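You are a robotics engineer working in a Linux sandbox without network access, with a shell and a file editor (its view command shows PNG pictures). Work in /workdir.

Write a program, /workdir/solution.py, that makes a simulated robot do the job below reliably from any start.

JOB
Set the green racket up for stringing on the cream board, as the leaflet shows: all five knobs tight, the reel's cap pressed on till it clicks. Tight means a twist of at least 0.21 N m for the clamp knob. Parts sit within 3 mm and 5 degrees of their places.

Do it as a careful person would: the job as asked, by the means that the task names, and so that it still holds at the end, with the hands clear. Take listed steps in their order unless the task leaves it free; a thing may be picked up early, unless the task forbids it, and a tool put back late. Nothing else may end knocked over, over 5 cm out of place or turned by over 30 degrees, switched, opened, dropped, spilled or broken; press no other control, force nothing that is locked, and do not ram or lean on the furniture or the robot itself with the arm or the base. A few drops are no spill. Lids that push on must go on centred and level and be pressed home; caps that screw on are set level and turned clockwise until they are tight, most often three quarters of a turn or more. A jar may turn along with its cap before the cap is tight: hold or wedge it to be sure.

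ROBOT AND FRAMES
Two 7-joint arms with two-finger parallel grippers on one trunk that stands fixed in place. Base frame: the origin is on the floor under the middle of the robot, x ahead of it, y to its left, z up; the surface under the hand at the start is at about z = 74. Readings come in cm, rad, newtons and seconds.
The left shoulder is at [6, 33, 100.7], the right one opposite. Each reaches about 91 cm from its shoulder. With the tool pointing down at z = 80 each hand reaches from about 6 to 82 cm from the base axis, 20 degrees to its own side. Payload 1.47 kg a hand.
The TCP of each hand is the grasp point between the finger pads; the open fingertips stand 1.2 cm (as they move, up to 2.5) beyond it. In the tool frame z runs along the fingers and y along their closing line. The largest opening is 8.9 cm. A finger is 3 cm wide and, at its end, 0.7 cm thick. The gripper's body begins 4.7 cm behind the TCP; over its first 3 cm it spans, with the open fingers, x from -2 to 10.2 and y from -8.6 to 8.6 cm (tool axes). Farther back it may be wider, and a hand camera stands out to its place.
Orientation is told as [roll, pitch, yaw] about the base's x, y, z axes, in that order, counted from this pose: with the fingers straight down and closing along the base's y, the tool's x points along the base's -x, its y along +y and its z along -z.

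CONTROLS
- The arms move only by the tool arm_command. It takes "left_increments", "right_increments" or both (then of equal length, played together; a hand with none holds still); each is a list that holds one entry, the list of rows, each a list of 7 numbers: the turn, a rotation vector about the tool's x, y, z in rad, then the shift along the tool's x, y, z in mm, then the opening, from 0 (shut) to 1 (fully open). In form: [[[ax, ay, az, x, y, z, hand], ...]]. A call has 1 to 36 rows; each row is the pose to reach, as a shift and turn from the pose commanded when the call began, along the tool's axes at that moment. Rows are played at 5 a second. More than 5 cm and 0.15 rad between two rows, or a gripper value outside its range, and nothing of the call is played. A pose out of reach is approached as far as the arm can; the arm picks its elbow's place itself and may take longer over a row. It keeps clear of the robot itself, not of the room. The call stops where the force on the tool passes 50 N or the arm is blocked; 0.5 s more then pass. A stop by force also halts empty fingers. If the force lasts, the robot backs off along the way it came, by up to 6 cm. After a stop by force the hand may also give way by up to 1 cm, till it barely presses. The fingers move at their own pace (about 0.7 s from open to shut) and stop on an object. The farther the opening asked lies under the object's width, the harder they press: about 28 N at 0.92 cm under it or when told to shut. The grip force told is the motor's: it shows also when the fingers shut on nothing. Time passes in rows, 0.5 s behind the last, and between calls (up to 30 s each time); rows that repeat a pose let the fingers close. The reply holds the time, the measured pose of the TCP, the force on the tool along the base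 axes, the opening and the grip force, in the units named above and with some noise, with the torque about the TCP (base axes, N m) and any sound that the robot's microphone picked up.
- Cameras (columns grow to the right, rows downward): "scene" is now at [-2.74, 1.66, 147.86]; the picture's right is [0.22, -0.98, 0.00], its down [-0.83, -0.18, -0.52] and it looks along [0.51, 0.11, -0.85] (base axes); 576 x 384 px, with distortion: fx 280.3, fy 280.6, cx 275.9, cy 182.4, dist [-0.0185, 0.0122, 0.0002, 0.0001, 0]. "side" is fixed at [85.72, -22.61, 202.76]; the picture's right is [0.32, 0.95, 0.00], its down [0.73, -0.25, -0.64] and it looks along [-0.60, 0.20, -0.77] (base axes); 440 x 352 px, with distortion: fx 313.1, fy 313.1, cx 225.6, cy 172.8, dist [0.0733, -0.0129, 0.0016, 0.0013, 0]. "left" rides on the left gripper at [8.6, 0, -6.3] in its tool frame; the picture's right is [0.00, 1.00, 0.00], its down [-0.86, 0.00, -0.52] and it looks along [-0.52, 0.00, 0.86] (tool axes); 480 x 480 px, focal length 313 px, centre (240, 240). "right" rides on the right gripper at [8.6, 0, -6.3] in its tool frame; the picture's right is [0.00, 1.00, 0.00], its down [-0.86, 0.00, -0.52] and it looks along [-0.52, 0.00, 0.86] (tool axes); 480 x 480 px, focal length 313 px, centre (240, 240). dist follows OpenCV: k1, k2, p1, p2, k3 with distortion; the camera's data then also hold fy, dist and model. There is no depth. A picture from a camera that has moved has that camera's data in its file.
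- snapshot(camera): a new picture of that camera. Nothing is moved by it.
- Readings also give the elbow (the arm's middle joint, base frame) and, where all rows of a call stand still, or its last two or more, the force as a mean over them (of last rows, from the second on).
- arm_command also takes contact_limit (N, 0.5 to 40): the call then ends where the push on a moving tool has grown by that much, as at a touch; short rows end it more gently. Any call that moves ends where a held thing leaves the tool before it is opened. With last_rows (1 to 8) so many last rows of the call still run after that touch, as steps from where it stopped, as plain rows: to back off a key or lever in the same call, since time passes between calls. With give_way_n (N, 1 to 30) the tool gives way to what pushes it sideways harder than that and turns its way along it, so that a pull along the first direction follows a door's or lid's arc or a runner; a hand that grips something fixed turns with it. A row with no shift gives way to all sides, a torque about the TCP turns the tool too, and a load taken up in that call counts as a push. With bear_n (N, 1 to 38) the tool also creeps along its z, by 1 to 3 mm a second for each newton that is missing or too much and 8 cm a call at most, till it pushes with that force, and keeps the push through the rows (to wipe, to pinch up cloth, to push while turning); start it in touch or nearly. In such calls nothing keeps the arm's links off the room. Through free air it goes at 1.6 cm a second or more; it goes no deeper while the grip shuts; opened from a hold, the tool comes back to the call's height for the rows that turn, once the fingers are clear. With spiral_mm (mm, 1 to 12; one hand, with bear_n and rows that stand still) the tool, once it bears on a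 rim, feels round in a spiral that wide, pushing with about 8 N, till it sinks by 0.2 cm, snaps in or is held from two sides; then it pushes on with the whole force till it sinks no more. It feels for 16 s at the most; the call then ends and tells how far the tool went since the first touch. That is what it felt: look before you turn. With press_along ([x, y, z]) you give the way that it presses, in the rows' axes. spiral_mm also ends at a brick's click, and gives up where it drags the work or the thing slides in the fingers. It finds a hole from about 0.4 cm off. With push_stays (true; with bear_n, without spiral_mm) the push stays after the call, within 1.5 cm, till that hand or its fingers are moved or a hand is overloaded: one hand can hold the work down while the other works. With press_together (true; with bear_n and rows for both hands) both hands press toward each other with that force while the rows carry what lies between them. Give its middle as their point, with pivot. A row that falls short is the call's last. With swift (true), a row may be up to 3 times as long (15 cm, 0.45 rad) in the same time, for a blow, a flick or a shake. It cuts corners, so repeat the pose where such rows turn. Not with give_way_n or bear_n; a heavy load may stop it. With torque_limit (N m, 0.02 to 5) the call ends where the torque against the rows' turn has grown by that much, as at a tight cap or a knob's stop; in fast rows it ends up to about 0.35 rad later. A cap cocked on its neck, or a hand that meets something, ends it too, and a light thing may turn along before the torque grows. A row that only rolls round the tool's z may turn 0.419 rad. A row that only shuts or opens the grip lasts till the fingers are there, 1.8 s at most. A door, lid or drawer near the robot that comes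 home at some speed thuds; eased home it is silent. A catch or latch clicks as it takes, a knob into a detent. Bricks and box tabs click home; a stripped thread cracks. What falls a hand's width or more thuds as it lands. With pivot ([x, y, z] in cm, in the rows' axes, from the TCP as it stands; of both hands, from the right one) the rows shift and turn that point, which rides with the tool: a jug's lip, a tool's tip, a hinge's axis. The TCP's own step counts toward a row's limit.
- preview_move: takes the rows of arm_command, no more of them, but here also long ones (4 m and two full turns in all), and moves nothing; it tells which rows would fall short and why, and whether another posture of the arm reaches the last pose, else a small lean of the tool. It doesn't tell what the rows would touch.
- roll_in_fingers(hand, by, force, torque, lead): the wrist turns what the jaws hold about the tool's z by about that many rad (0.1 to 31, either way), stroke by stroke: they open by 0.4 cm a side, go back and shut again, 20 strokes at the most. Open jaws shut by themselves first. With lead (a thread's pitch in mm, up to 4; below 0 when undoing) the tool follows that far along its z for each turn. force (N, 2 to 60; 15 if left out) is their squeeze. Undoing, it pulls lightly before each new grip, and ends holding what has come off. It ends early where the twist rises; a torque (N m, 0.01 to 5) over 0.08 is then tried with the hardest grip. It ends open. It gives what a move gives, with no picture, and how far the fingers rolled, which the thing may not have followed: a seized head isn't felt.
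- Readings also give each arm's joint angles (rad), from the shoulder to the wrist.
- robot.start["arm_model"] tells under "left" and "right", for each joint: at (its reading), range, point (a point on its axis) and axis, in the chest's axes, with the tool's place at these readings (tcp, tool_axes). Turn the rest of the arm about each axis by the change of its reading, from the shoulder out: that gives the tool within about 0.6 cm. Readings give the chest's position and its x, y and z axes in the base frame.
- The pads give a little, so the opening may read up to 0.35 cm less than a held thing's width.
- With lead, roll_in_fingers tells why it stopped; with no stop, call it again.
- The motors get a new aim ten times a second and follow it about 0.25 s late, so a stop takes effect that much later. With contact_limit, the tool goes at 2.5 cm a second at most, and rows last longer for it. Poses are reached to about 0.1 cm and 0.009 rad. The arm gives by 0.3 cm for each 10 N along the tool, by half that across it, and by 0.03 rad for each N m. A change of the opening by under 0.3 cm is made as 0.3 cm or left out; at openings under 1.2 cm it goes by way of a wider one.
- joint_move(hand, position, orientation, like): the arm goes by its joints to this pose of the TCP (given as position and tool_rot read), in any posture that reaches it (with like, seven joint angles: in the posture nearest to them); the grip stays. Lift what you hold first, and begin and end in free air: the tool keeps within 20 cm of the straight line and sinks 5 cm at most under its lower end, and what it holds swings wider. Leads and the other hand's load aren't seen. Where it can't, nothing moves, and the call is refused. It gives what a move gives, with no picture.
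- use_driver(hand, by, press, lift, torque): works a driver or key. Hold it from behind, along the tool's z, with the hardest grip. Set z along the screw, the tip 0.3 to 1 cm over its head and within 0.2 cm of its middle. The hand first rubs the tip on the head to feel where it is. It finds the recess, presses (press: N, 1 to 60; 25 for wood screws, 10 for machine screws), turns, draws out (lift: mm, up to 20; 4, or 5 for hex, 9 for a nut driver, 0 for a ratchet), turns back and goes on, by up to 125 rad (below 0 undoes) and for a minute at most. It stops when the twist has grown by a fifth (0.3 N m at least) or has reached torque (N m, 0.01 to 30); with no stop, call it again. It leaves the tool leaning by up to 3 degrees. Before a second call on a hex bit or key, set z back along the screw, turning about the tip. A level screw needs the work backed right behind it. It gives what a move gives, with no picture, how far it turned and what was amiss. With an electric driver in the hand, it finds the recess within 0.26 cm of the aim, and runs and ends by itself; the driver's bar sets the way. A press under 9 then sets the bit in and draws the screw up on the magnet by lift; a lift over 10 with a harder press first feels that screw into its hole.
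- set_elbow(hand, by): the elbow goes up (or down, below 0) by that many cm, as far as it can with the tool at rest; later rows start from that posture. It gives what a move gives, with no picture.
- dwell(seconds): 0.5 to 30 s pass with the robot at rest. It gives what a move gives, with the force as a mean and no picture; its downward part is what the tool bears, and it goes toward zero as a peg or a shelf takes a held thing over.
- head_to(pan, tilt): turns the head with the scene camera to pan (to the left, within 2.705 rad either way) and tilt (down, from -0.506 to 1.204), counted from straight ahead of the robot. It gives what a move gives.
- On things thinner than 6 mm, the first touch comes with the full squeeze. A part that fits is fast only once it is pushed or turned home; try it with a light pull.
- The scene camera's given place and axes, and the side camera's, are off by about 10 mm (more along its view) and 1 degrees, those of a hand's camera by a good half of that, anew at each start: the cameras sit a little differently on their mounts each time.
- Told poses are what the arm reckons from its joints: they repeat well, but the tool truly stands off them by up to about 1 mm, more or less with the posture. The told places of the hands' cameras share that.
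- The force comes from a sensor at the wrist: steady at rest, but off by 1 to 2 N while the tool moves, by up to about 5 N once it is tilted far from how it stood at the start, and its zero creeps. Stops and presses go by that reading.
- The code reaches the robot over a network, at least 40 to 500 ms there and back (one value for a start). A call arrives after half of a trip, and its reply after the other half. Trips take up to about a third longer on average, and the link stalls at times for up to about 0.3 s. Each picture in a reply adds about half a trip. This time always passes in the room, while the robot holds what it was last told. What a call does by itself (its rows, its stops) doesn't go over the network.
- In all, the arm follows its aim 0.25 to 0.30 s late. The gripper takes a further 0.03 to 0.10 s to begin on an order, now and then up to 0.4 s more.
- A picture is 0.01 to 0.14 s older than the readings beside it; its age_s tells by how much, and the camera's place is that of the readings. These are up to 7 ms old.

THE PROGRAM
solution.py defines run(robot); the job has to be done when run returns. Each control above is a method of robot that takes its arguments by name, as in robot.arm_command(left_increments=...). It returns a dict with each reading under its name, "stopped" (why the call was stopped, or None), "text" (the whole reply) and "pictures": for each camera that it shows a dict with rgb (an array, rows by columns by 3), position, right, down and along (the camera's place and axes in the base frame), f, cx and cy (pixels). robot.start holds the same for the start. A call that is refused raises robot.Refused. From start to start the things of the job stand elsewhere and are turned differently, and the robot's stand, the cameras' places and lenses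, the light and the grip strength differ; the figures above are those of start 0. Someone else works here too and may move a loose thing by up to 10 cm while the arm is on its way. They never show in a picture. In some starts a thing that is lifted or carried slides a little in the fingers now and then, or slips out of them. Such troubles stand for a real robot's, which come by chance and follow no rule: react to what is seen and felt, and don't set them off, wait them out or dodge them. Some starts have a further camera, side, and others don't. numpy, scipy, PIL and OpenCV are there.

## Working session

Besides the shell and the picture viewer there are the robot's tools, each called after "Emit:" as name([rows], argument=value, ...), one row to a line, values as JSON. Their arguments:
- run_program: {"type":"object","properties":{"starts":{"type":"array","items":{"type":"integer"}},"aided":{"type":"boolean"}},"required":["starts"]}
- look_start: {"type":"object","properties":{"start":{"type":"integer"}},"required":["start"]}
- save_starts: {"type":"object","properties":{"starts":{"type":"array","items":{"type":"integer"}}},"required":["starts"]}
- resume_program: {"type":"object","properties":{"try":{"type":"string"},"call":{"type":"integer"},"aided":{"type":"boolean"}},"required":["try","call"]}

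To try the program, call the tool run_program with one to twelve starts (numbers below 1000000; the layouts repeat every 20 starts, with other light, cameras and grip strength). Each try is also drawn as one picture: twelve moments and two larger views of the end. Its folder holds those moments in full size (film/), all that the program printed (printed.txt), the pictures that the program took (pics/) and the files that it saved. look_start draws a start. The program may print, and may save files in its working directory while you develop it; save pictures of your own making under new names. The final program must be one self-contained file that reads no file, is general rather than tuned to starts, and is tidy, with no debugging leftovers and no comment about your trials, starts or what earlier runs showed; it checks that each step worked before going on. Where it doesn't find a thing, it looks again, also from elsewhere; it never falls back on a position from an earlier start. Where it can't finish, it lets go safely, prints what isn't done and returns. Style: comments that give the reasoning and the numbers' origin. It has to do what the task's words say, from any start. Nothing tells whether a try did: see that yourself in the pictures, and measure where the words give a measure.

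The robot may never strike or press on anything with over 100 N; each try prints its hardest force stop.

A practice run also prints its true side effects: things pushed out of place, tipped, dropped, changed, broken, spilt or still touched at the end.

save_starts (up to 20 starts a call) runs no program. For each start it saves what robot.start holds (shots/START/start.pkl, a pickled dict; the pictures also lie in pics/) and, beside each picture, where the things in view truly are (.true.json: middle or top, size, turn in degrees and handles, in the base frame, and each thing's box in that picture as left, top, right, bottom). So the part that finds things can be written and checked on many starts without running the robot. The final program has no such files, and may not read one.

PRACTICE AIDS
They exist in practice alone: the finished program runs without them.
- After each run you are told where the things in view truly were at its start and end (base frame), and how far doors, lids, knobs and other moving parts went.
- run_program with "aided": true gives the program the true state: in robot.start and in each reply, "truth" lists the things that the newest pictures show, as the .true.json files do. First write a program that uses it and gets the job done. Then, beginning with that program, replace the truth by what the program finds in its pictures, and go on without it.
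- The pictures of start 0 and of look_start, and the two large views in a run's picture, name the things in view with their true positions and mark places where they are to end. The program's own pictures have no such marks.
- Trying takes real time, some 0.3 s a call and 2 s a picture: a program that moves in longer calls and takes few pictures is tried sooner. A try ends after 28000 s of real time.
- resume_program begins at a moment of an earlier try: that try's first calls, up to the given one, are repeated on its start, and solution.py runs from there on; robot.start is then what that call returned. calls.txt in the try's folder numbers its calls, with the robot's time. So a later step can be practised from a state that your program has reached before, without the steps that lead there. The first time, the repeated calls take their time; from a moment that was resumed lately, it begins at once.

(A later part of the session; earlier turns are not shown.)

```bash
cd /workdir && cat src/30* src/40*
```

```text
# ------------------------------------------------------------------------------ the board
# The sizes of the board and the parts are those of the kit, as measured in calibrated pictures.
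# The board's frame has its origin on its top, in the middle of the printed outline of the racket's
# head; y points along the printed line of the shaft.

TABLE_ABOUT = 74.0          # from the robot's description; the fit to the board refines it
BOARD_THICKNESS = 2.1
BOARD_EXTENT = (-13.5, -14.3), (13.5, 36.7)
HEAD_STUDS = [(10.4, 6.82), (10.4, -6.82), (-10.4, 6.82), (-10.4, -6.82)]
CLAMP_STUD, GUIDE_STUD, SPINDLE = (2.2, 32.25), (-2.2, 32.25), (7.2, 22.25)
STUD_TOPS = {**dict.fromkeys(HEAD_STUDS + [CLAMP_STUD], 6.5), GUIDE_STUD: 5.8, SPINDLE: 5.15}
STUD_RADIUS = 0.4


def head_outline(angles, grow=0.0):
    """The racket's head, and its outline on the board: a superellipse."""
    cos, sin = np.cos(angles), np.sin(angles)
    radius = (np.abs(cos / (10.5 + grow)) ** 2.124 + np.abs(sin / (11.955 + grow)) ** 2.124) ** (-1 / 2.124)
    return np.c_[radius * cos, radius * sin, np.zeros_like(angles)]


def printed_lines():
    """Points on the board's print, with their tangents."""
    angles = np.linspace(0, 2 * np.pi, 180, endpoint=False)
    shaft = grid([0.0], span(13, 35, 0.45), [0.0])
    return (np.vstack([head_outline(angles), shaft]),
            np.vstack([unit(head_outline(angles + 1e-3) - head_outline(angles)), 0 * shaft + (0, 1, 0)]))


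PRINT, PRINT_TANGENTS = printed_lines()

CELL = 0.2                                          # of all maps of the table
MAP_X, MAP_Y = span(-10, 120, CELL), span(-90, 110, CELL)


def level(height):
    """The map's cells as points at this height."""
    return grid(MAP_X, MAP_Y, [height]).reshape(len(MAP_X), len(MAP_Y), 3)


def cells(points):
    """The map's rows and columns under these points."""
    return tuple(np.clip(np.round((points[..., k] - ticks[0]) / CELL).astype(int), 0, len(ticks) - 1)
                 for k, ticks in enumerate((MAP_X, MAP_Y)))


def overlay(lines, outline, height, most_yaw):
    """The level pose at which an outline best covers the lines drawn in a map."""
    # Only lone lines count, so that the leaflet's print, the strings and the cloths do not match.
    lines = lines.astype(np.float32)
    lines = cv2.GaussianBlur(lines, (0, 0), 1) - cv2.GaussianBlur(lines, (0, 0), 8)
    best = -1, None
    for yaw in span(-most_yaw, most_yaw, 0.03):
        marks = np.round(apply(turn(z=yaw), outline)[:, :2] / CELL).astype(int)
        low = marks.min(0)
        stencil = np.zeros(np.ptp(marks, axis=0) + 1, np.float32)
        stencil[tuple((marks - low).T)] = 1
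        match = cv2.filter2D(lines, -1, stencil, anchor=(int(-low[1]), int(-low[0])),
                             borderType=cv2.BORDER_CONSTANT)
        row, column = np.unravel_index(match.argmax(), match.shape)
        if match[row, column] > best[0]:
            best = match[row, column], shift(MAP_X[row], MAP_Y[column], height) @ turn(z=yaw)
    return best[1]


def spot_board(view, height):
    """The pose at which the print best matches the thin dark lines of one picture."""
    points = level(height)
    lines = sample(grown(view.print_lines > 0.035, 1).astype(np.float32), view.project(points))
    return overlay(grown((lines > 0.5) & (unit(view.eye - points)[..., 2] > 0.5), 1), PRINT, height, 0.6)


def match_print(view, board, radius):
    """Looks across each printed line, `radius` pixels each way, for its darkest place.
    Gives which points were found, and their normals and pixels."""
    pixels, normals = view.across(apply(board, PRINT), PRINT_TANGENTS @ board[:3, :3].T)
    offsets = span(-radius, radius, 0.25)
    probes = pixels[:, None] + normals[:, None] * offsets[:, None]
    along = normals[:, None, ::-1] * (1, -1)
    depth = np.mean([sample(view.print_lines, probes + k * along) for k in range(-2, 3)], axis=0)
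    peak = offsets[depth.argmax(1)]
    found = (depth.max(1) > 0.025) & (np.abs(peak) < radius) & (sample(view.free, pixels) > 0.9)
    weights = np.maximum(depth - 0.5 * depth.max(1)[:, None], 0) * (np.abs(offsets - peak[:, None]) < 1.6)
    middle = weights @ offsets / (weights.sum(1) + 1e-9)
    return found, normals[found], (pixels + normals * middle[:, None])[found]


def fit_board(views, board, mount, free_mount):
    """Fits the board's pose, and if asked the camera's mount, to the print in these pictures.
    Gives both, and the share of the print that lies where the fit says, averaged over them."""
    def unpack(values):
        return (board @ shift(*values[:3]) @ turn(z=values[3]),
                mount @ shift(*values[4:7]) @ turn(*values[7:10]))

    def misfit(values):
        pose, seat = unpack(values)
        points, errors = apply(pose, PRINT), []
        for view, offset, (found, normals, pixels) in zip(views, values[10:].reshape(-1, 3), matches):
            view.camera = shift(*offset) @ view.tool @ seat
            errors.append(((view.project(points[found]) - pixels) * normals).sum(1))
        return np.concatenate(errors + [values * stiffness])

    # The mount is told to about 0.6 and 0.01; each reading of the arm is good to about 0.03.
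    stiffness = np.r_[0.1, 0.1, 0.1 if free_mount else 30, 1,
                      np.repeat([0.2, 5], 3) * (1 if free_mount else 1e4), [10] * 3 * len(views)]
    values = np.zeros(len(stiffness))
    for radius in 24, 16, 8, 4, 2, 2:       # pixels: from the error of the told mount to a line's width
        pose, seat = unpack(values)
        for view, offset in zip(views, values[10:].reshape(-1, 3)):
            view.camera = shift(*offset) @ view.tool @ seat
        matches = [match_print(view, pose, radius) for view in views]
        values = least_squares(misfit, values, loss="cauchy" if radius > 4 else "soft_l1",
                               f_scale=radius / 6, x_scale="jac", max_nfev=15).x
    pose, seat = unpack(values)
    for view in views:
        view.camera = view.tool @ seat
    return pose, seat, np.mean([found.mean() for found, _, _ in matches])


# ------------------------------------------------------------------------------ the parts

def circle(radius, height, spacing, x=0.0):
    """Points on a level circle, with their tangents."""
    angles = np.linspace(0, 2 * np.pi, max(int(2 * np.pi * radius / spacing), 8), endpoint=False)
    cos, sin, zero = np.cos(angles), np.sin(angles), 0 * angles
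    return np.c_[x + radius * cos, radius * sin, zero + height, -sin, cos, zero]


def segment(start, end, spacing):
    """Points on a straight edge, with their tangents."""
    start, way = np.array(start, float), np.subtract(end, start)
    count = int(np.linalg.norm(way) / spacing) + 1
    return np.c_[start + way * ((np.arange(count) + 0.5) / count)[:, None], np.tile(unit(way), (count, 1))]


class Shape:
    """A kind of part, made of drums (radius, bottom, top) and blocks (low corner, high corner).
    Its frame has its origin in the middle of its underside as it is mounted, and z along its bore.
    A hole is (x, height, radius); `colour` holds the ranges of hue, saturation and brightness."""

    def __init__(self, name, count, colour, drums=(), blocks=(), holes=(), two_sided=False):
        self.name, self.count, self.colour = name, count, colour
        self.drums, self.blocks, self.two_sided = drums, blocks, two_sided
        boxes = np.array([((-r, -r, a), (r, r, b)) for r, a, b in drums] + list(blocks), float)
        self.lows, self.highs = boxes[:, 0], boxes[:, 1]
        self.height, self.width = self.highs[:, 2].max(), 2 * self.highs[:, 1].max()
        self.middle = np.array([0, 0, self.height / 2])
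        # A large part needs fewer points for each cm of its edges than a small one.
        self.spacing = 0.1 * np.linalg.norm(self.highs.max(0) - self.lows.min(0)) ** 0.75
        lines = [circle(r, z, self.spacing) for r, *ends in drums for z in ends]
        for low, high in blocks:
            lines += [segment(a, b, self.spacing) for a, b in itertools.combinations(grid(*zip(low, high)), 2)
                      if (a != b).sum() == 1]
        self.lines = np.vstack(lines + [circle(r, z, 0.6 * self.spacing, x) for x, z, r in holes])
        self.is_hole = np.arange(len(self.lines)) >= sum(map(len, lines))
        skin = [box_surface(low, high, 0.2) for low, high in blocks]
        for radius, bottom, top in drums:
            skin += [circle(radius, z, 0.2)[:, :3] for z in span(bottom, top, 0.2)]
            skin += [circle(r, z, 0.2)[:, :3] for r in span(0, radius, 0.2) for z in (bottom, top)]
        self.skin = np.vstack(skin)
        self.reach = np.linalg.norm(self.skin - self.middle, axis=1).max()

    def crossings(self, points, ways):
        """How far along each ray it enters and leaves each solid. The solids are shrunk a
        little, so that a ray which only grazes an edge misses them."""
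        points, ways = points[:, None], ways[:, None] + 1e-9
        first, second = (self.lows + 0.03 - points) / ways, (self.highs - 0.03 - points) / ways
        enter, leave = np.minimum(first, second).max(2), np.maximum(first, second).min(2)
        if self.drums:
            flat = (ways[..., :2] ** 2).sum(2)
            nearest = -(points[..., :2] * ways[..., :2]).sum(2) / flat
            half = nearest ** 2 - ((points[..., :2] ** 2).sum(2) - (self.highs[:, 0] - 0.03) ** 2) / flat
            half = np.sign(half) * np.sqrt(np.abs(half))
            enter, leave = np.maximum(enter, nearest - half), np.minimum(leave, nearest + half)
        return enter, leave

    def edges(self, pose, eye):
        """The points and tangents of the edges seen from `eye`, and a weight for each: the outline
        and the holes always show, an edge between two faces only if the light falls well."""
        eye, lines = apply(inverse(pose), eye), [self.lines]
        for radius, bottom, top in self.drums:
            spread = np.arccos(min(radius / max(np.hypot(*eye[:2]), 1e-6), 1))
            for angle in heading(eye) + np.array([spread, -spread]):
                x, y = radius * np.cos(angle), radius * np.sin(angle)
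                lines.append(segment((x, y, bottom), (x, y, top), self.spacing))
        lines = np.vstack(lines)
        ways = unit(eye - lines[:, :3])
        enter, leave = self.crossings(lines[:, :3], ways)
        hidden = (leave > np.maximum(enter, 0)).any(1)
        weights = np.where((enter < np.minimum(leave, 0)).any(1), 0.4, 1.0)
        weights[:len(self.is_hole)][self.is_hole] = 1.0
        # An edge that is seen nearly end on covers few pixels.
        weights *= np.linalg.norm(np.cross(ways, lines[:, 3:]), axis=1)
        seen = ~hidden & (weights > 0.12)
        return apply(pose, lines[seen, :3]), lines[seen, 3:] @ pose[:3, :3].T, weights[seen]


class RacketShape:
    """The racket, in a frame like the board's: the origin in the middle of the head, y along the
    shaft. Its frame is 0.7 wide and 0.94 high and its shaft 0.72 thick; from y = 35 to 39 a cone
    leads on to the handle, which is 2.5 thick."""
    name, two_sided, width = "racket", True, 0.72
    middle, balance, length = np.zeros(3), 21.0, 54.8       # it balances and ends at these y

    def __init__(self):
        shaft = PRINT[:, 1] > 12.5
        sleeve = shaft & (PRINT[:, 1] < 15.5)           # thicker, where the shaft joins the head
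        self.points, self.tangents = PRINT[~sleeve], PRINT_TANGENTS[~sleeve]
        self.radii = np.where(shaft[~sleeve, None], (0.36, 0.36), (0.35, 0.47))
        angles = np.linspace(0, 2 * np.pi, 400)
        # Of the head only the top is needed: that of the frame, and the strings within it.
        head = [head_outline(angles, grow) + (0, 0, 0.47 if grow > -0.5 else 0.15)
                for grow in span(-10.3, 0.35, 0.2)]
        stem = [circle(np.interp(y, (34.6, 35, 39), (0.36, 0.5, 1.25)), y, 0.1)[:, (0, 2, 1)]
                for y in span(12, self.length, 0.2)]
        self.skin = np.vstack(head + stem)
        self.handle = self.skin[self.skin[:, 1] > 35][::7]

    def edges(self, pose, eye):
        """Both sides of the tubes, as seen from `eye`."""
        outward = np.cross(self.tangents, UP)
        across = unit(np.cross(self.tangents, apply(inverse(pose), eye) - self.points))
        reach = np.c_[(across * outward).sum(1), across[:, 2]] * self.radii
        reach = unit(reach) * self.radii
        side = reach[:, :1] * outward + reach[:, 1:] * UP
        points = apply(pose, np.vstack([self.points + side, self.points - side]))
        return points, np.tile(self.tangents @ pose[:3, :3].T, (2, 1)), np.ones(len(points))


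class Group:
    """Several parts that are fitted as one."""
    middle = np.zeros(3)

    def __init__(self, parts):
        self.parts = parts

    def edges(self, pose, eye):
        edges = [part.shape.edges(pose @ part.pose, eye) for part in self.parts]
        return tuple(map(np.concatenate, zip(*edges)))


def painted(hsv, colour):
    """Which of these pixels have the colour."""
    (hue, hue_range), (least, most), (darkest, brightest) = colour
    return ((np.abs((hsv[..., 0] - hue + 180) % 360 - 180) <= hue_range) & (hsv[..., 1] >= least)
            & (hsv[..., 1] <= most) & (hsv[..., 2] >= darkest) & (hsv[..., 2] <= brightest))


BLACK = (0, 180), (0, 0.5), (0, 0.44)
GREEN = (130, 40), (0.25, 1), (0.12, 9)
WOOD = (33, 7.5), (0.2, 0.65), (0.3, 9)       # the floor's tiles have a hue of 17 to 23
PALE = (0, 180), (0, 0.2), (0.42, 9)

POST = Shape("post", 4, PALE, drums=[(1.65, 0, 3.53), (0.85, 3.53, 4.6)],
             holes=[(0, 0, 0.42), (0, 4.6, 0.42)])
PAD = Shape("pad", 4, BLACK, drums=[(1.6, 0, 1.0)], holes=[(0, 0, 0.43), (0, 1.0, 0.43)], two_sided=True)
KNOB = Shape("knob", 5, ((-2, 12), (0.25, 1), (0.25, 9)), drums=[(0.8, 0, 0.7), (1.5, 0.7, 1.85)],
             holes=[(0, 0, 0.39), (0, 1.85, 0.39)])
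SADDLE = Shape("saddle", 1, ((213, 35), (0.08, 0.35), (0.3, 1.2)),
               blocks=[((-3.6, -1.7, 0), (3.6, 1.7, 3.64)), ((-3.6, -1.7, 3.64), (-0.74, 1.7, 4.4)),
                       ((0.74, -1.7, 3.64), (3.6, 1.7, 4.4))],
               holes=[(x, z, 0.46) for x in (-2.2, 2.2) for z in (0, 4.4)])
BAR = Shape("bar", 1, ((220, 20), (0.36, 1), (0.2, 9)), blocks=[((-3.6, -1.3, 0), (3.6, 1.3, 1.2))],
            holes=[(x, z, 0.46) for x in (-2.2, 2.2) for z in (0, 1.2)], two_sided=True)
REEL = Shape("reel", 1, ((50, 9), (0.35, 1), (0.4, 9)),
             drums=[(2.9, 0, 0.3), (2.4, 0.3, 2.7), (2.9, 2.7, 3.0)],
             holes=[(0, 0, 0.5), (0, 3.0, 0.5)], two_sided=True)
RING = Shape("ring", 1, GREEN, drums=[(1.355, 0, 0.87)],
             holes=[(0, 0, 0.43), (0, 0.87, 0.43)], two_sided=True)
CAP = Shape("cap", 1, BLACK, drums=[(0.9, 0, 1.55), (0.6, 1.55, 1.8)], holes=[(0, 0, 0.42)])
RACKET = RacketShape()
SHAPES = POST, SADDLE, BAR, PAD, KNOB, REEL, RING, CAP


@functools.lru_cache(maxsize=None)
def stud_shape(length):
    """So much of a stud from its chamfered tip down."""
    drums = [(STUD_RADIUS, 0, length - 0.1), (STUD_RADIUS - 0.1, length - 0.1, length)]
    return Shape("stud", 0, PALE, drums)
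```

```bash
cd /workdir && cat src/45* src/50*
```

```text
# --------------------------------------------------------------- fitting shapes to pictures

class Part:
    """A shape at a pose. `support` is the share of its edges that the pictures confirm."""

    def __init__(self, shape, pose, support=1.0):
        self.shape, self.pose, self.support = shape, pose, support
        self.merit = 1.0        # how sure it is that this is the part
        self.is_inspected = False

    @property
    def centre(self):
        return apply(self.pose, self.shape.middle)

    @property
    def skin(self):
        return apply(self.pose, self.shape.skin)


def find_edges(view, points, tangents, radius):
    """Looks up to `radius` pixels across each expected edge for the nearest clear one. Gives the
    pixels, the normals, how far off the edge was found and how clear it is (0 to 1)."""
    pixels, normals = view.across(points, tangents)
    step = max(0.5, radius / 12)
    offsets = step * np.arange(-int(radius / step) - 2, int(radius / step) + 3)
    probes = pixels[:, None] + normals[:, None] * offsets[:, None]
    along = normals[:, None, ::-1] * (1, -1)
    before, after = sample(view.smooth, probes - along), sample(view.smooth, probes + along)
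    colours = (before + after + sample(view.smooth, probes)) / 3
    change = np.sqrt(((colours[:, 2:] - colours[:, :-2]) ** 2).mean(2)) / (2 * step)
    rows, middle = np.arange(len(points)), change[:, 1:-1]
    strength = middle / (colours[:, 2:-2].mean(2) + 12)
    lengthwise = np.sqrt(((after - before)[:, 2:-2] ** 2).mean(2)) / 2
    # A clear edge is strong, runs the expected way, and is the crest of the change across it.
    clear = strength ** 2 / (strength ** 2 + FAINT_EDGE ** 2)
    clear *= middle ** 2 / (middle ** 2 + 2 * lengthwise ** 2 + 1e-6)
    clear *= (middle >= change[:, :-2]) & (middle > change[:, 2:])
    best = (clear * strength ** 0.25 * np.exp(-(offsets[2:-2] / radius) ** 2)).argmax(1)
    low, peak, high = (change[rows, best + k] for k in range(3))
    between = np.clip((high - low) / np.maximum(4 * peak - 2 * low - 2 * high, 1e-6), -0.5, 0.5)
    return pixels, normals, offsets[best + 2] + step * between, clear[rows, best]


# How firmly a fit is held to its first guess along and about x, y and z, in pixels for a cm or a rad.
FREE, ON_LEVEL = (0.3, 0.3, 0.3, 1, 1, 1), (0.3, 0.3, 0.3, 1e4, 1e4, 1)
SLIDING = 0.3, 0.3, 1e3, 1e4, 1e4, 1
FROM_AFAR = 1.0, 0.8, 0.6, 0.5, 0.35, 0.25, 0.18, 0.12      # radii for a first guess that may be far off


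def refine(shape, pose, views, radii=(0.5, 0.35, 0.25, 0.18, 0.12, 0.12), firmness=FREE, frame=None):
    """Moves the shape till its edges lie on those in the pictures, searching `radii` cm around
    them in turn. The firmness is meant in `frame`, or else at the shape's middle in base axes."""
    frame = shift(*apply(pose, shape.middle)) if frame is None else frame
    axes = np.kron(np.eye(2), frame[:3, :3]) * firmness
    moved, firmness = np.zeros(6), axes @ axes.T
    for radius in radii:
        centre = frame[:3, 3] + moved[:3]
        matrix, vector, confirmed, expected = firmness.copy(), -firmness @ moved, 0.0, 1e-6
        for view in views:
            points, tangents, weights = shape.edges(pose, view.eye)
            seen = view.sees(points)
            if seen.sum() < min(0.25 * len(seen), 25):
                continue
            points, tangents, weights = points[seen], tangents[seen], weights[seen]
            scale = view.scale(points.mean(0))
            pixels, normals, offsets, clear = find_edges(view, points, tangents, max(radius * scale, 1.5))
            # How many pixels an edge moves along its normal when its point moves by a cm.
            depth = (points - view.eye) @ view.camera[:3, 2]
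            pull = np.c_[view.focal * normals, -((pixels - view.centre) * normals).sum(1)] / depth[:, None]
            pull = pull @ view.camera[:3, :3].T
            slope = np.c_[pull, np.cross(points - centre, pull)]
            # Edges count less the farther off they are found: they may belong to something else.
            trust = weights * clear / (1 + (offsets / max(0.6 * radius * scale, 0.7)) ** 2) ** 2
            matrix += slope.T @ (slope * trust[:, None])
            vector += slope.T @ (offsets * trust)
            confirmed += weights @ (clear * np.exp(-(offsets / (0.7 + 0.05 * scale)) ** 2 / 2))
            expected += weights.sum()
        step = np.linalg.solve(matrix, vector)
        moved += step
        pose = shift(*(centre + step[:3])) @ turn(*step[3:]) @ shift(*-centre) @ pose
    return Part(shape, pose, confirmed / expected)


def best_fit(shape, guesses, views, firmness=FREE, frame=None):
    """The best of the fits that start from these rough poses."""
    fits = [refine(shape, guess, views, FROM_AFAR, firmness, frame) for guess in guesses]
    return max(fits, key=lambda fit: fit.support)


def support_at(shape, pose, views):
    """The shape's support at this very pose."""
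    return refine(shape, pose, views, (0.12,), (1e4,) * 6).support


def edge_scores(shape, pose, offsets, views, spacing):
    """How well the shape's edges match the pictures at each of these small shifts of the pose."""
    centre = apply(pose, shape.middle)
    total, count = np.zeros(len(offsets)), np.zeros(len(offsets))
    for view in views:
        middles = view.project(centre + offsets)
        seen = sample(view.free, middles)
        if not seen.any():
            continue
        points, tangents, weights = shape.edges(pose, view.eye)
        pixels, normals = view.across(points, tangents)
        doubled = np.c_[normals[:, 0] ** 2 - normals[:, 1] ** 2, 2 * normals.prod(1)] * weights[:, None]
        probes = (middles - view.project(centre)).astype(np.float32)[:, None] + pixels.astype(np.float32)
        found = sample(view.edge_field(0.6 * spacing * view.scale(centre)), probes)
        total += seen * (found.reshape(len(offsets), -1) @ doubled.ravel().astype(np.float32)) / weights.sum()
        count += seen
    return total / (count + 0.5)


def attitudes(shape, upright_only):
    """Orientations in which the shape may lie, close enough together for `refine` to take over."""
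    if shape.blocks:
        faces = [turn(), turn(x=np.pi)][:2 - shape.two_sided]
        faces += [] if upright_only else [turn(x=np.pi / 2), turn(y=np.pi / 2)]
        return [turn(z=yaw) @ face for face in faces for yaw in np.arange(0, 2 * np.pi, np.pi / 16)
                if yaw < np.pi or abs(face[2, 2]) < 0.5]
    tilts = [0, np.pi] if upright_only else span(0, np.pi, np.pi / 8)
    return [turn(z=yaw) @ turn(y=lean) for lean in tilts if lean < 1.6 or not shape.two_sided
            for yaw in np.linspace(0, 2 * np.pi, int(16 * np.sin(lean)) + 1, endpoint=False)]


def stands_out(part, views):
    """How much more of the part's colour there is within its outline than just outside it."""
    shares = []
    for view in views:
        points = part.shape.edges(part.pose, view.eye)[0]
        if view.sees(points).mean() > 0.5:
            pixels, middle = view.project(points), view.project(part.centre)
            hull = cv2.convexHull(pixels.astype(np.float32))[:, 0]
            around = hull + unit(hull - middle) * 0.35 * view.scale(part.centre)
            inner, outer = (np.average(painted(sample(view.hsv, where), part.shape.colour),
                                       weights=sample(view.free, where) + 1e-3)
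                            for where in (middle + 0.75 * (hull - middle), around))
            shares.append(inner - outer * (part.shape is not POST))     # the table is as pale as a post
    return np.mean(shares) if shares else 0.0


def polish(part, views):
    """Fits again while that helps, also upside down, and sets level what is nearly so."""
    shape = part.shape
    for _ in range(4):
        flipped = part.pose @ shift(z=shape.height) @ turn(x=np.pi)
        fits = [refine(shape, pose, views) for pose in (part.pose, flipped)[:2 - shape.two_sided]]
        # The saddle's slot shows only faintly: where the pictures leave it open, upright is likelier.
        before, part = part.support, max(fits + [part], key=lambda fit: fit.support + 0.02 * fit.pose[2, 2])
        if part.support < before + 0.01:
            break
    if shape.two_sided and part.pose[2, 2] < 0:
        part.pose = part.pose @ shift(z=shape.height) @ turn(x=np.pi)
    if tilt(part.pose) * shape.reach < 0.2:         # less than the fit can tell
        upright = levelled(part.pose, part.centre - shape.middle)
        part = refine(shape, upright, views, (0.18, 0.12, 0.12), ON_LEVEL)
    if shape.drums:     # any turn about its axis is the same: take the one that makes x point up
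        part.pose = part.pose @ turn(z=heading(part.pose[2, :2]) if tilt(part.pose) > 0.01 else 0)
    return part


def search(shape, seed, views, floor):
    """The best fit of the shape with its middle near `seed`. Most parts stand upright, so other
    attitudes are tried only if that does not fit well."""
    spacing = 0.3 if shape.reach < 3.2 else 0.4
    offsets = spacing * grid(range(-3, 4), range(-3, 4), range(-3, 4))
    best = Part(shape, shift(*seed), 0.0)
    for upright_only in (True, False):
        guesses = []
        for attitude in attitudes(shape, upright_only):
            pose = shift(*seed) @ attitude @ shift(*-shape.middle)
            lift = max(floor + 2 * spacing - (shape.skin @ pose[2, :3] + pose[2, 3]).min(), 0)
            scores = edge_scores(shape, raised(pose, lift), offsets, views, spacing)
            guesses.append((scores.max(), shift(*offsets[scores.argmax()]) @ raised(pose, lift)))
        for _, pose in sorted(guesses, key=lambda guess: -guess[0])[:2 if upright_only else 5]:
            best = max(best, refine(shape, pose, views, (0.7, 0.5, 0.5, 0.35, 0.25, 0.18, 0.12)),
                       key=lambda part: part.support)
        if best.support > 0.4:
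            best = polish(best, views)
        if best.support > 0.72:
            break
    return best


def peaks(values, radius, least):
    """The cells of a map that are higher than `least` and than all cells within `radius`."""
    top = cv2.dilate(values, cv2.getStructuringElement(cv2.MORPH_ELLIPSE, (2 * radius + 1,) * 2))
    found = np.argwhere((values >= top) & (values > least))
    return found[np.argsort(-values[tuple(found.T)])]


def colour_seeds(shape, views, middle, radius, floor):
    """Places at which the pictures agree on a spot of the shape's colour and about its size."""
    step = 0.4
    xs, ys, zs = span(-radius, radius, step), span(-radius, radius, step), floor + span(0.4, 9.4, 0.6)
    points = grid(middle[0] + xs, middle[1] + ys, zs).reshape(len(xs), len(ys), len(zs), 3)
    total, count = 0.0, 0.0
    for view in views:
        mask = painted(view.hsv, shape.colour).astype(np.float32) * view.free
        size = 0.5 * shape.reach * view.scale(middle)
        spots = cv2.GaussianBlur(mask, (0, 0), size) - cv2.GaussianBlur(mask, (0, 0), 3 * size)
        values = sample(np.dstack([spots * view.free, view.free]), view.project(points))
        total, count = total + values[..., 0], count + values[..., 1]
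    votes = (total / (count + 0.5) * (count > 1.5)).astype(np.float32)
    return [points[i, j, votes[i, j].argmax()] for i, j in peaks(votes.max(2), 4, 0.12)]


def edge_seeds(shape, views, middle, radius, floor, upright_only):
    """Places at which the shape's edges match. The posts are nearly as pale as the table, so
    their colour does not give them away."""
    step, size = 0.4, 20        # within a tile of 8 cm a part looks much the same everywhere
    tiles = int(np.ceil(2 * radius / (size * step)))
    ticks = step * (np.arange(size) - (size - 1) / 2)
    offsets = grid(ticks, ticks, [0, 0.4, 0.8, BOARD_THICKNESS])    # on the table, a tray or the board
    scores = np.zeros((tiles * size, tiles * size), np.float32)
    places = np.zeros(scores.shape + (3,))
    lying = [turn(z=yaw) @ turn(y=np.pi / 2) for yaw in np.arange(12) * np.pi / 6]
    for (i, j), attitude in itertools.product(np.ndindex(tiles, tiles), [turn()] if upright_only else lying):
        centre = np.r_[middle[:2] + size * step * (np.array([i, j]) - (tiles - 1) / 2),
                       floor - ((shape.skin - shape.middle) @ attitude[2, :3]).min()]
        found = edge_scores(shape, shift(*centre) @ attitude @ shift(*-shape.middle), offsets, views, step)
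        found, points = found.reshape(size, size, -1), (centre + offsets).reshape(size, size, -1, 3)
        tile = np.s_[i * size:(i + 1) * size, j * size:(j + 1) * size]
        better = found.max(2) > scores[tile]
        scores[tile][better] = found.max(2)[better]
        places[tile][better] = points[better, found.argmax(2)[better]]
    return [places[i, j] for i, j in peaks(scores, 5, 0.15)]


def is_believable(part, views, leniency=0):
    """Cloths, shadows and the racket's cone can match two thirds of a part's edges, but then not its
    colour as well. The saddle's grey stands out least from a shadow, which is made up for. Less is
    asked where a part was seen before, or where it has been looked for in vain."""
    part.merit = part.support * stands_out(part, views) + 0.12 * (part.shape is SADDLE)
    return part.support > 0.55 - 0.04 * min(leniency, 2) and part.merit > 0.42 - 0.1 * min(leniency, 3)


def greenness(views, points):
    """The share of the pictures in which each point is green, not counting patches as wide as a cloth."""
    green, seen = 0.0, 0.0
    for view in views:
        mask = painted(view.hsv, GREEN)
        mask &= ~grown(shrunk(mask, 12), 20)
        values = sample(np.dstack([mask * view.free, view.free]), view.project(points))
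        values *= unit(view.eye - points)[..., 2:] > 0.4
        green, seen = green + values[..., 0], seen + values[..., 1]
    return green / (seen + 0.5)


def racket_planes(views, middle, floor):
    """Planes in which the racket may lie, as frames: the level of its rest, the plane that holds the
    most green near `middle` (a dropped racket lies askew), and the levels of the posts and the table."""
    yield shift(z=floor + 3.15)
    points = grid(*(span(at - 24, at + 24, 0.4) for at in middle[:2]), floor + span(0.2, 18, 0.4))
    points = points[greenness(views, points) > 0.6]
    if len(points) > 100:
        first, second, third = np.random.default_rng(0).choice(points, (3, 500))
        normals = unit(np.cross(second - first, third - first))
        near = (np.abs(points @ normals.T - (first * normals).sum(1)) < 0.5) & (np.abs(normals[:, 2]) > 0.2)
        points = points[near[:, near.sum(0).argmax()]]
        if len(points) > 50:
            centre, normal = points.mean(0), np.linalg.eigh(np.cov(points.T))[1][:, 0]
            normal *= np.sign(normal[2])
            lean = turn(*unit(np.cross(UP, normal)) * np.arccos(normal[2]))
            yield shift(*centre) @ lean @ shift(*-centre[:2])
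    yield shift(z=floor + 6.1)
    yield shift(z=floor + 1.0)


def find_racket(views, middle, floor):
    """The racket, or None. A true fit finds two thirds or more of both its edges and its green;
    one in a wrong plane, about half of each at best."""
    best = None
    for plane in racket_planes(views, middle, floor):
        pose = plane @ overlay(greenness(views, apply(plane, level(0))), PRINT, 0, 0.9)
        racket = refine(RACKET, pose, views, FROM_AFAR)
        racket.merit = racket.support * greenness(views, apply(racket.pose, PRINT)).mean()
        if racket.merit > (best.merit if best else 0.33):
            best = racket
        if racket.merit > 0.45:
            break
    return best


# ----------------------------------------------------------------------- the map of the table

TRAY_HEIGHT = 0.8
CELLS_TO_CM = round(1 / CELL)
DISC = np.vstack([circle(radius, 0, 0.2)[:, :3] for radius in (0.3, 0.65, 1.0)])


class Bench:
    """What is known to stand on the table, for finding room for the hands."""

    def __init__(self, board, shoulders):
        self.board, self.shoulders = board, shoulders
        self.loose = []         # parts that lie about
        self.mounted = []       # parts on their studs, with poses in the board's frame
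        self.due = []           # the part that is being mounted, at its seat in the base frame
        self.missed = collections.Counter()     # how often each shape has been looked for in vain
        self.racket = None
        self.rest = None        # where the racket lay on its wooden rest
        self.votes = np.zeros((len(MAP_X), len(MAP_Y), 4), np.float32)
        self.trays = self.cloths = self.bare = self.votes[..., 0] > 0

    @property
    def floor(self):
        return self.board[2, 3] - BOARD_THICKNESS

    def standing(self, without=None):
        """All known parts but the racket and one other, with poses in the base frame."""
        return ([part for part in self.loose if part is not without]
                + [Part(part.shape, self.board @ part.pose) for part in self.mounted if part is not without])

    def landmarks(self, studs):
        """What lies uppermost on these studs, with as much of them as shows, in the board's frame."""
        parts = []
        for stud in studs:
            stack = [part for part in self.mounted if np.hypot(*(part.pose[:2, 3] - stud)) < 3][-1:]
            top = stack[0].pose[2, 3] + stack[0].shape.height if stack else 0.0
            parts += [part for part in stack if part not in parts]
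            if STUD_TOPS[stud] - top > 0.5:
                parts.append(Part(stud_shape(round(STUD_TOPS[stud] - top, 2)), shift(*stud, top)))
        return Group(parts)

    def map_ground(self, views):
        """Tells wooden trays, cloths and bare table apart by what most pictures show at each place."""
        points, votes = level(self.floor + TRAY_HEIGHT), 0.0
        for view in views:
            masks = [painted(view.hsv, WOOD), painted(view.hsv, PALE),
                     painted(view.hsv, KNOB.colour) | painted(view.hsv, GREEN), view.free]
            steep = np.linalg.norm(points - view.eye, axis=2, keepdims=True) < 2 * (view.eye[2] - self.floor)
            votes = votes + steep * sample(np.dstack(masks).astype(np.float32) * view.free[..., None],
                                           view.project(points))
        fresh = votes[..., 3] > np.minimum(self.votes[..., 3], 2.5)
        self.votes[fresh] = votes[fresh]
        wood, pale, cloth, seen = np.moveaxis(self.votes, 2, 0)
        # Parts hide bits of the trays: gaps as wide as the reel are closed.
        wood = grown(shrunk((wood > pale) & (wood > 0.3 * seen), 2), 2)
        self.trays = shrunk(grown(wood, 3 * CELLS_TO_CM), 3 * CELLS_TO_CM)
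        self.cloths = grown(shrunk((cloth > 0.7 * seen) & (seen > 0.9), 2 * CELLS_TO_CM), 3 * CELLS_TO_CM)
        self.bare = (seen > 1.5) & (pale > 0.65 * seen) & ~self.trays

    @staticmethod
    def area(pose, low, high):
        """The map's cells under a rectangle given in this frame."""
        rows, columns = cells(apply(pose, grid(*zip(low, high), [0.0])[[0, 1, 3, 2]]))
        mask = np.zeros((len(MAP_X), len(MAP_Y)), np.uint8)
        return cv2.fillConvexPoly(mask, np.c_[columns, rows].astype(np.int32), 1) > 0

    def ground(self):
        """The height of what parts may lie on: the table, the trays and the board."""
        heights = np.where(self.trays, self.floor + TRAY_HEIGHT, self.floor).astype(np.float32)
        heights[self.area(self.board, *BOARD_EXTENT)] = self.board[2, 3]
        return heights

    def heights(self, without=None):
        """The height of everything but the one part."""
        heights = self.ground()
        if self.rest is not None:
            heights[self.area(self.rest, (-2.6, -14), (2.6, 51))] = self.floor + 0.45
            for low, high in ((-14, -9), (44, 51)):     # its blocks under the head and the handle
                heights[self.area(self.rest, (-2.8, low), (2.8, high))] = self.floor + 2.8
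        heights[self.cloths] = self.floor + 9.0         # crumpled, they stand up to about 8
        studs = [apply(self.board, circle(r, top, 0.1)[:, :3] + (*stud, 0))
                 for stud, top in STUD_TOPS.items() for r in (0.0, 0.2, STUD_RADIUS)]
        parts = [part.skin for part in self.standing(without) + [self.racket] if part not in (None, without)]
        points = np.vstack(studs + parts)
        np.maximum.at(heights, cells(points), points[:, 2])
        # The leaflet stands 10 or more behind the racket's rest, and leans away from it.
        behind = 27.0 if self.rest is None else apply(inverse(self.board), self.rest[:3, 3])[0] + 9.0
        heights[self.area(self.board, (behind, -16), (behind + 25, 44))] = self.floor + 32.0
        for shoulder in self.shoulders:                 # the columns that carry the arms
            heights[np.hypot(MAP_X[:, None] - shoulder[0], MAP_Y - shoulder[1]) < 9.0] = shoulder[2] + 10.0
        return heights

    def way_out(self, part):
        """The shortest shift across the racket after which a part can be lifted without meeting it."""
        if self.racket in (None, part):
            return np.zeros(3)
        skin, racket, covered = part.skin, self.racket.skin, np.zeros_like(self.bare)
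        covered[cells(racket[racket[:, 2] > skin[:, 2].max()])] = True
        covered = grown(covered, 3)
        ways = np.outer(sorted(span(-24, 24, 0.4), key=abs), self.racket.pose[:3, 0] * (1, 1, 0))
        return next((way for way in ways if not covered[cells(skin + way)].any()), ways[0])

    def free_spots(self, part):
        """Points of level ground with room for this part and the fingers, each with that room."""
        ground = self.ground()
        # The board lies along the table's front edge: nothing is put down nearer than that.
        known = self.bare & self.area(self.board, (-11, -55), (20, 68)) | self.area(self.board, *BOARD_EXTENT)
        steps = cv2.morphologyEx(ground, cv2.MORPH_GRADIENT, np.ones((3, 3))) > 0.1
        clear = known & ~steps & (self.heights(part) < ground + 0.1)
        room = CELL * cv2.distanceTransform(clear.astype(np.uint8), cv2.DIST_L2, 5)
        return [(np.array([MAP_X[i], MAP_Y[j], ground[i, j]]), room[i, j])
                for i, j in 15 * np.argwhere(room[::15, ::15] > part.shape.reach + 1.2)]

    def spare(self, shape):
        """How many parts of this shape are not mounted yet."""
        return shape.count - sum(part.shape is shape for part in self.mounted)

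    def lying(self, shape):
        return [part for part in self.loose if part.shape is shape]

    def forget(self, part):
        self.loose = [other for other in self.loose if other is not part]
        if part is self.racket:
            self.racket = None

    def take_stock(self, views, middle, radius):
        """Brings the list of loose parts up to date with these pictures. A part that has slipped
        from the fingers may have dropped on to its stud, so it is looked for there too."""
        def is_in_view(part):
            return sum(view.sees(part.centre) for view in views) > 1

        for part in self.loose + self.due:
            if np.hypot(*(part.centre - middle)[:2]) < radius and is_in_view(part):
                self.forget(part)
                fit = polish(refine(part.shape, part.pose, views), views)
                is_unmoved = part not in self.due and np.linalg.norm(fit.centre - part.centre) < 0.3
                leniency = self.missed[part.shape] + is_unmoved
                if is_believable(fit, views, leniency) and not self.is_taken(fit.centre):
                    self.loose.append(fit)
        for shape in SHAPES:
            self.add_missing(shape, views, middle, radius)
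        for part in filter(is_in_view, self.loose):
            self.lay_flat(part, views)

    def add_missing(self, shape, views, middle, radius):
        """Searches the pictures for the parts of this shape that are not known beyond doubt. The
        kit has only so many of each: of any more, the least sure are dropped."""
        for upright_only in (True, False) if shape is POST else (False,):
            wanted = self.spare(shape) - sum(part.merit > 0.55 for part in self.lying(shape))
            if wanted <= 0:
                return
            seeds = (edge_seeds(shape, views, middle, radius, self.floor, upright_only) if shape is POST
                     else colour_seeds(shape, views, middle, radius, self.floor))
            for seed in [seed for seed in seeds if not self.is_taken(seed)][:wanted + 4]:
                part = search(shape, seed, views, self.floor)
                if (is_believable(part, views, self.missed[shape]) and not self.is_taken(part.centre)
                        and self.is_borne(part)):
                    self.loose.append(part)
            for part in sorted(self.lying(shape), key=lambda part: -part.merit)[self.spare(shape):]:
                self.loose.remove(part)

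    def lay_flat(self, part, views):
        """A part with nothing near it to lean on lies flat on the ground, which tells its height
        and its tilt more exactly than pictures from afar do."""
        shape = part.shape
        around = self.heights(part)[cells(apply(placed(turn(), part.centre), 1.3 * shape.reach * DISC))]
        flat = levelled(part.pose, (*part.centre[:2], around.max()))
        is_near = tilt(part.pose) < 0.4 and abs(flat[2, 3] + shape.middle[2] - part.centre[2]) < 0.4
        if np.ptp(around) < 0.1 and is_near:
            fit = refine(shape, flat, views, firmness=SLIDING)
            if fit.support > support_at(shape, part.pose, views) - 0.12:
                part.pose = levelled(fit.pose, (*fit.pose[:2, 3], flat[2, 3]))

    def is_taken(self, point):
        """Whether a known part fills this point."""
        return any(np.linalg.norm(part.skin - point, axis=1).min() < 0.3
                   or np.linalg.norm(part.centre - point) < 1.0 for part in self.standing())

    def is_borne(self, part):
        """Whether the part rests on something, rather than hanging in the air or sunk in the table."""
        skin = part.skin
        return skin[:, 2].min() > self.floor - 0.4 and (skin[:, 2] - self.heights()[cells(skin)]).min() < 1.0
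```

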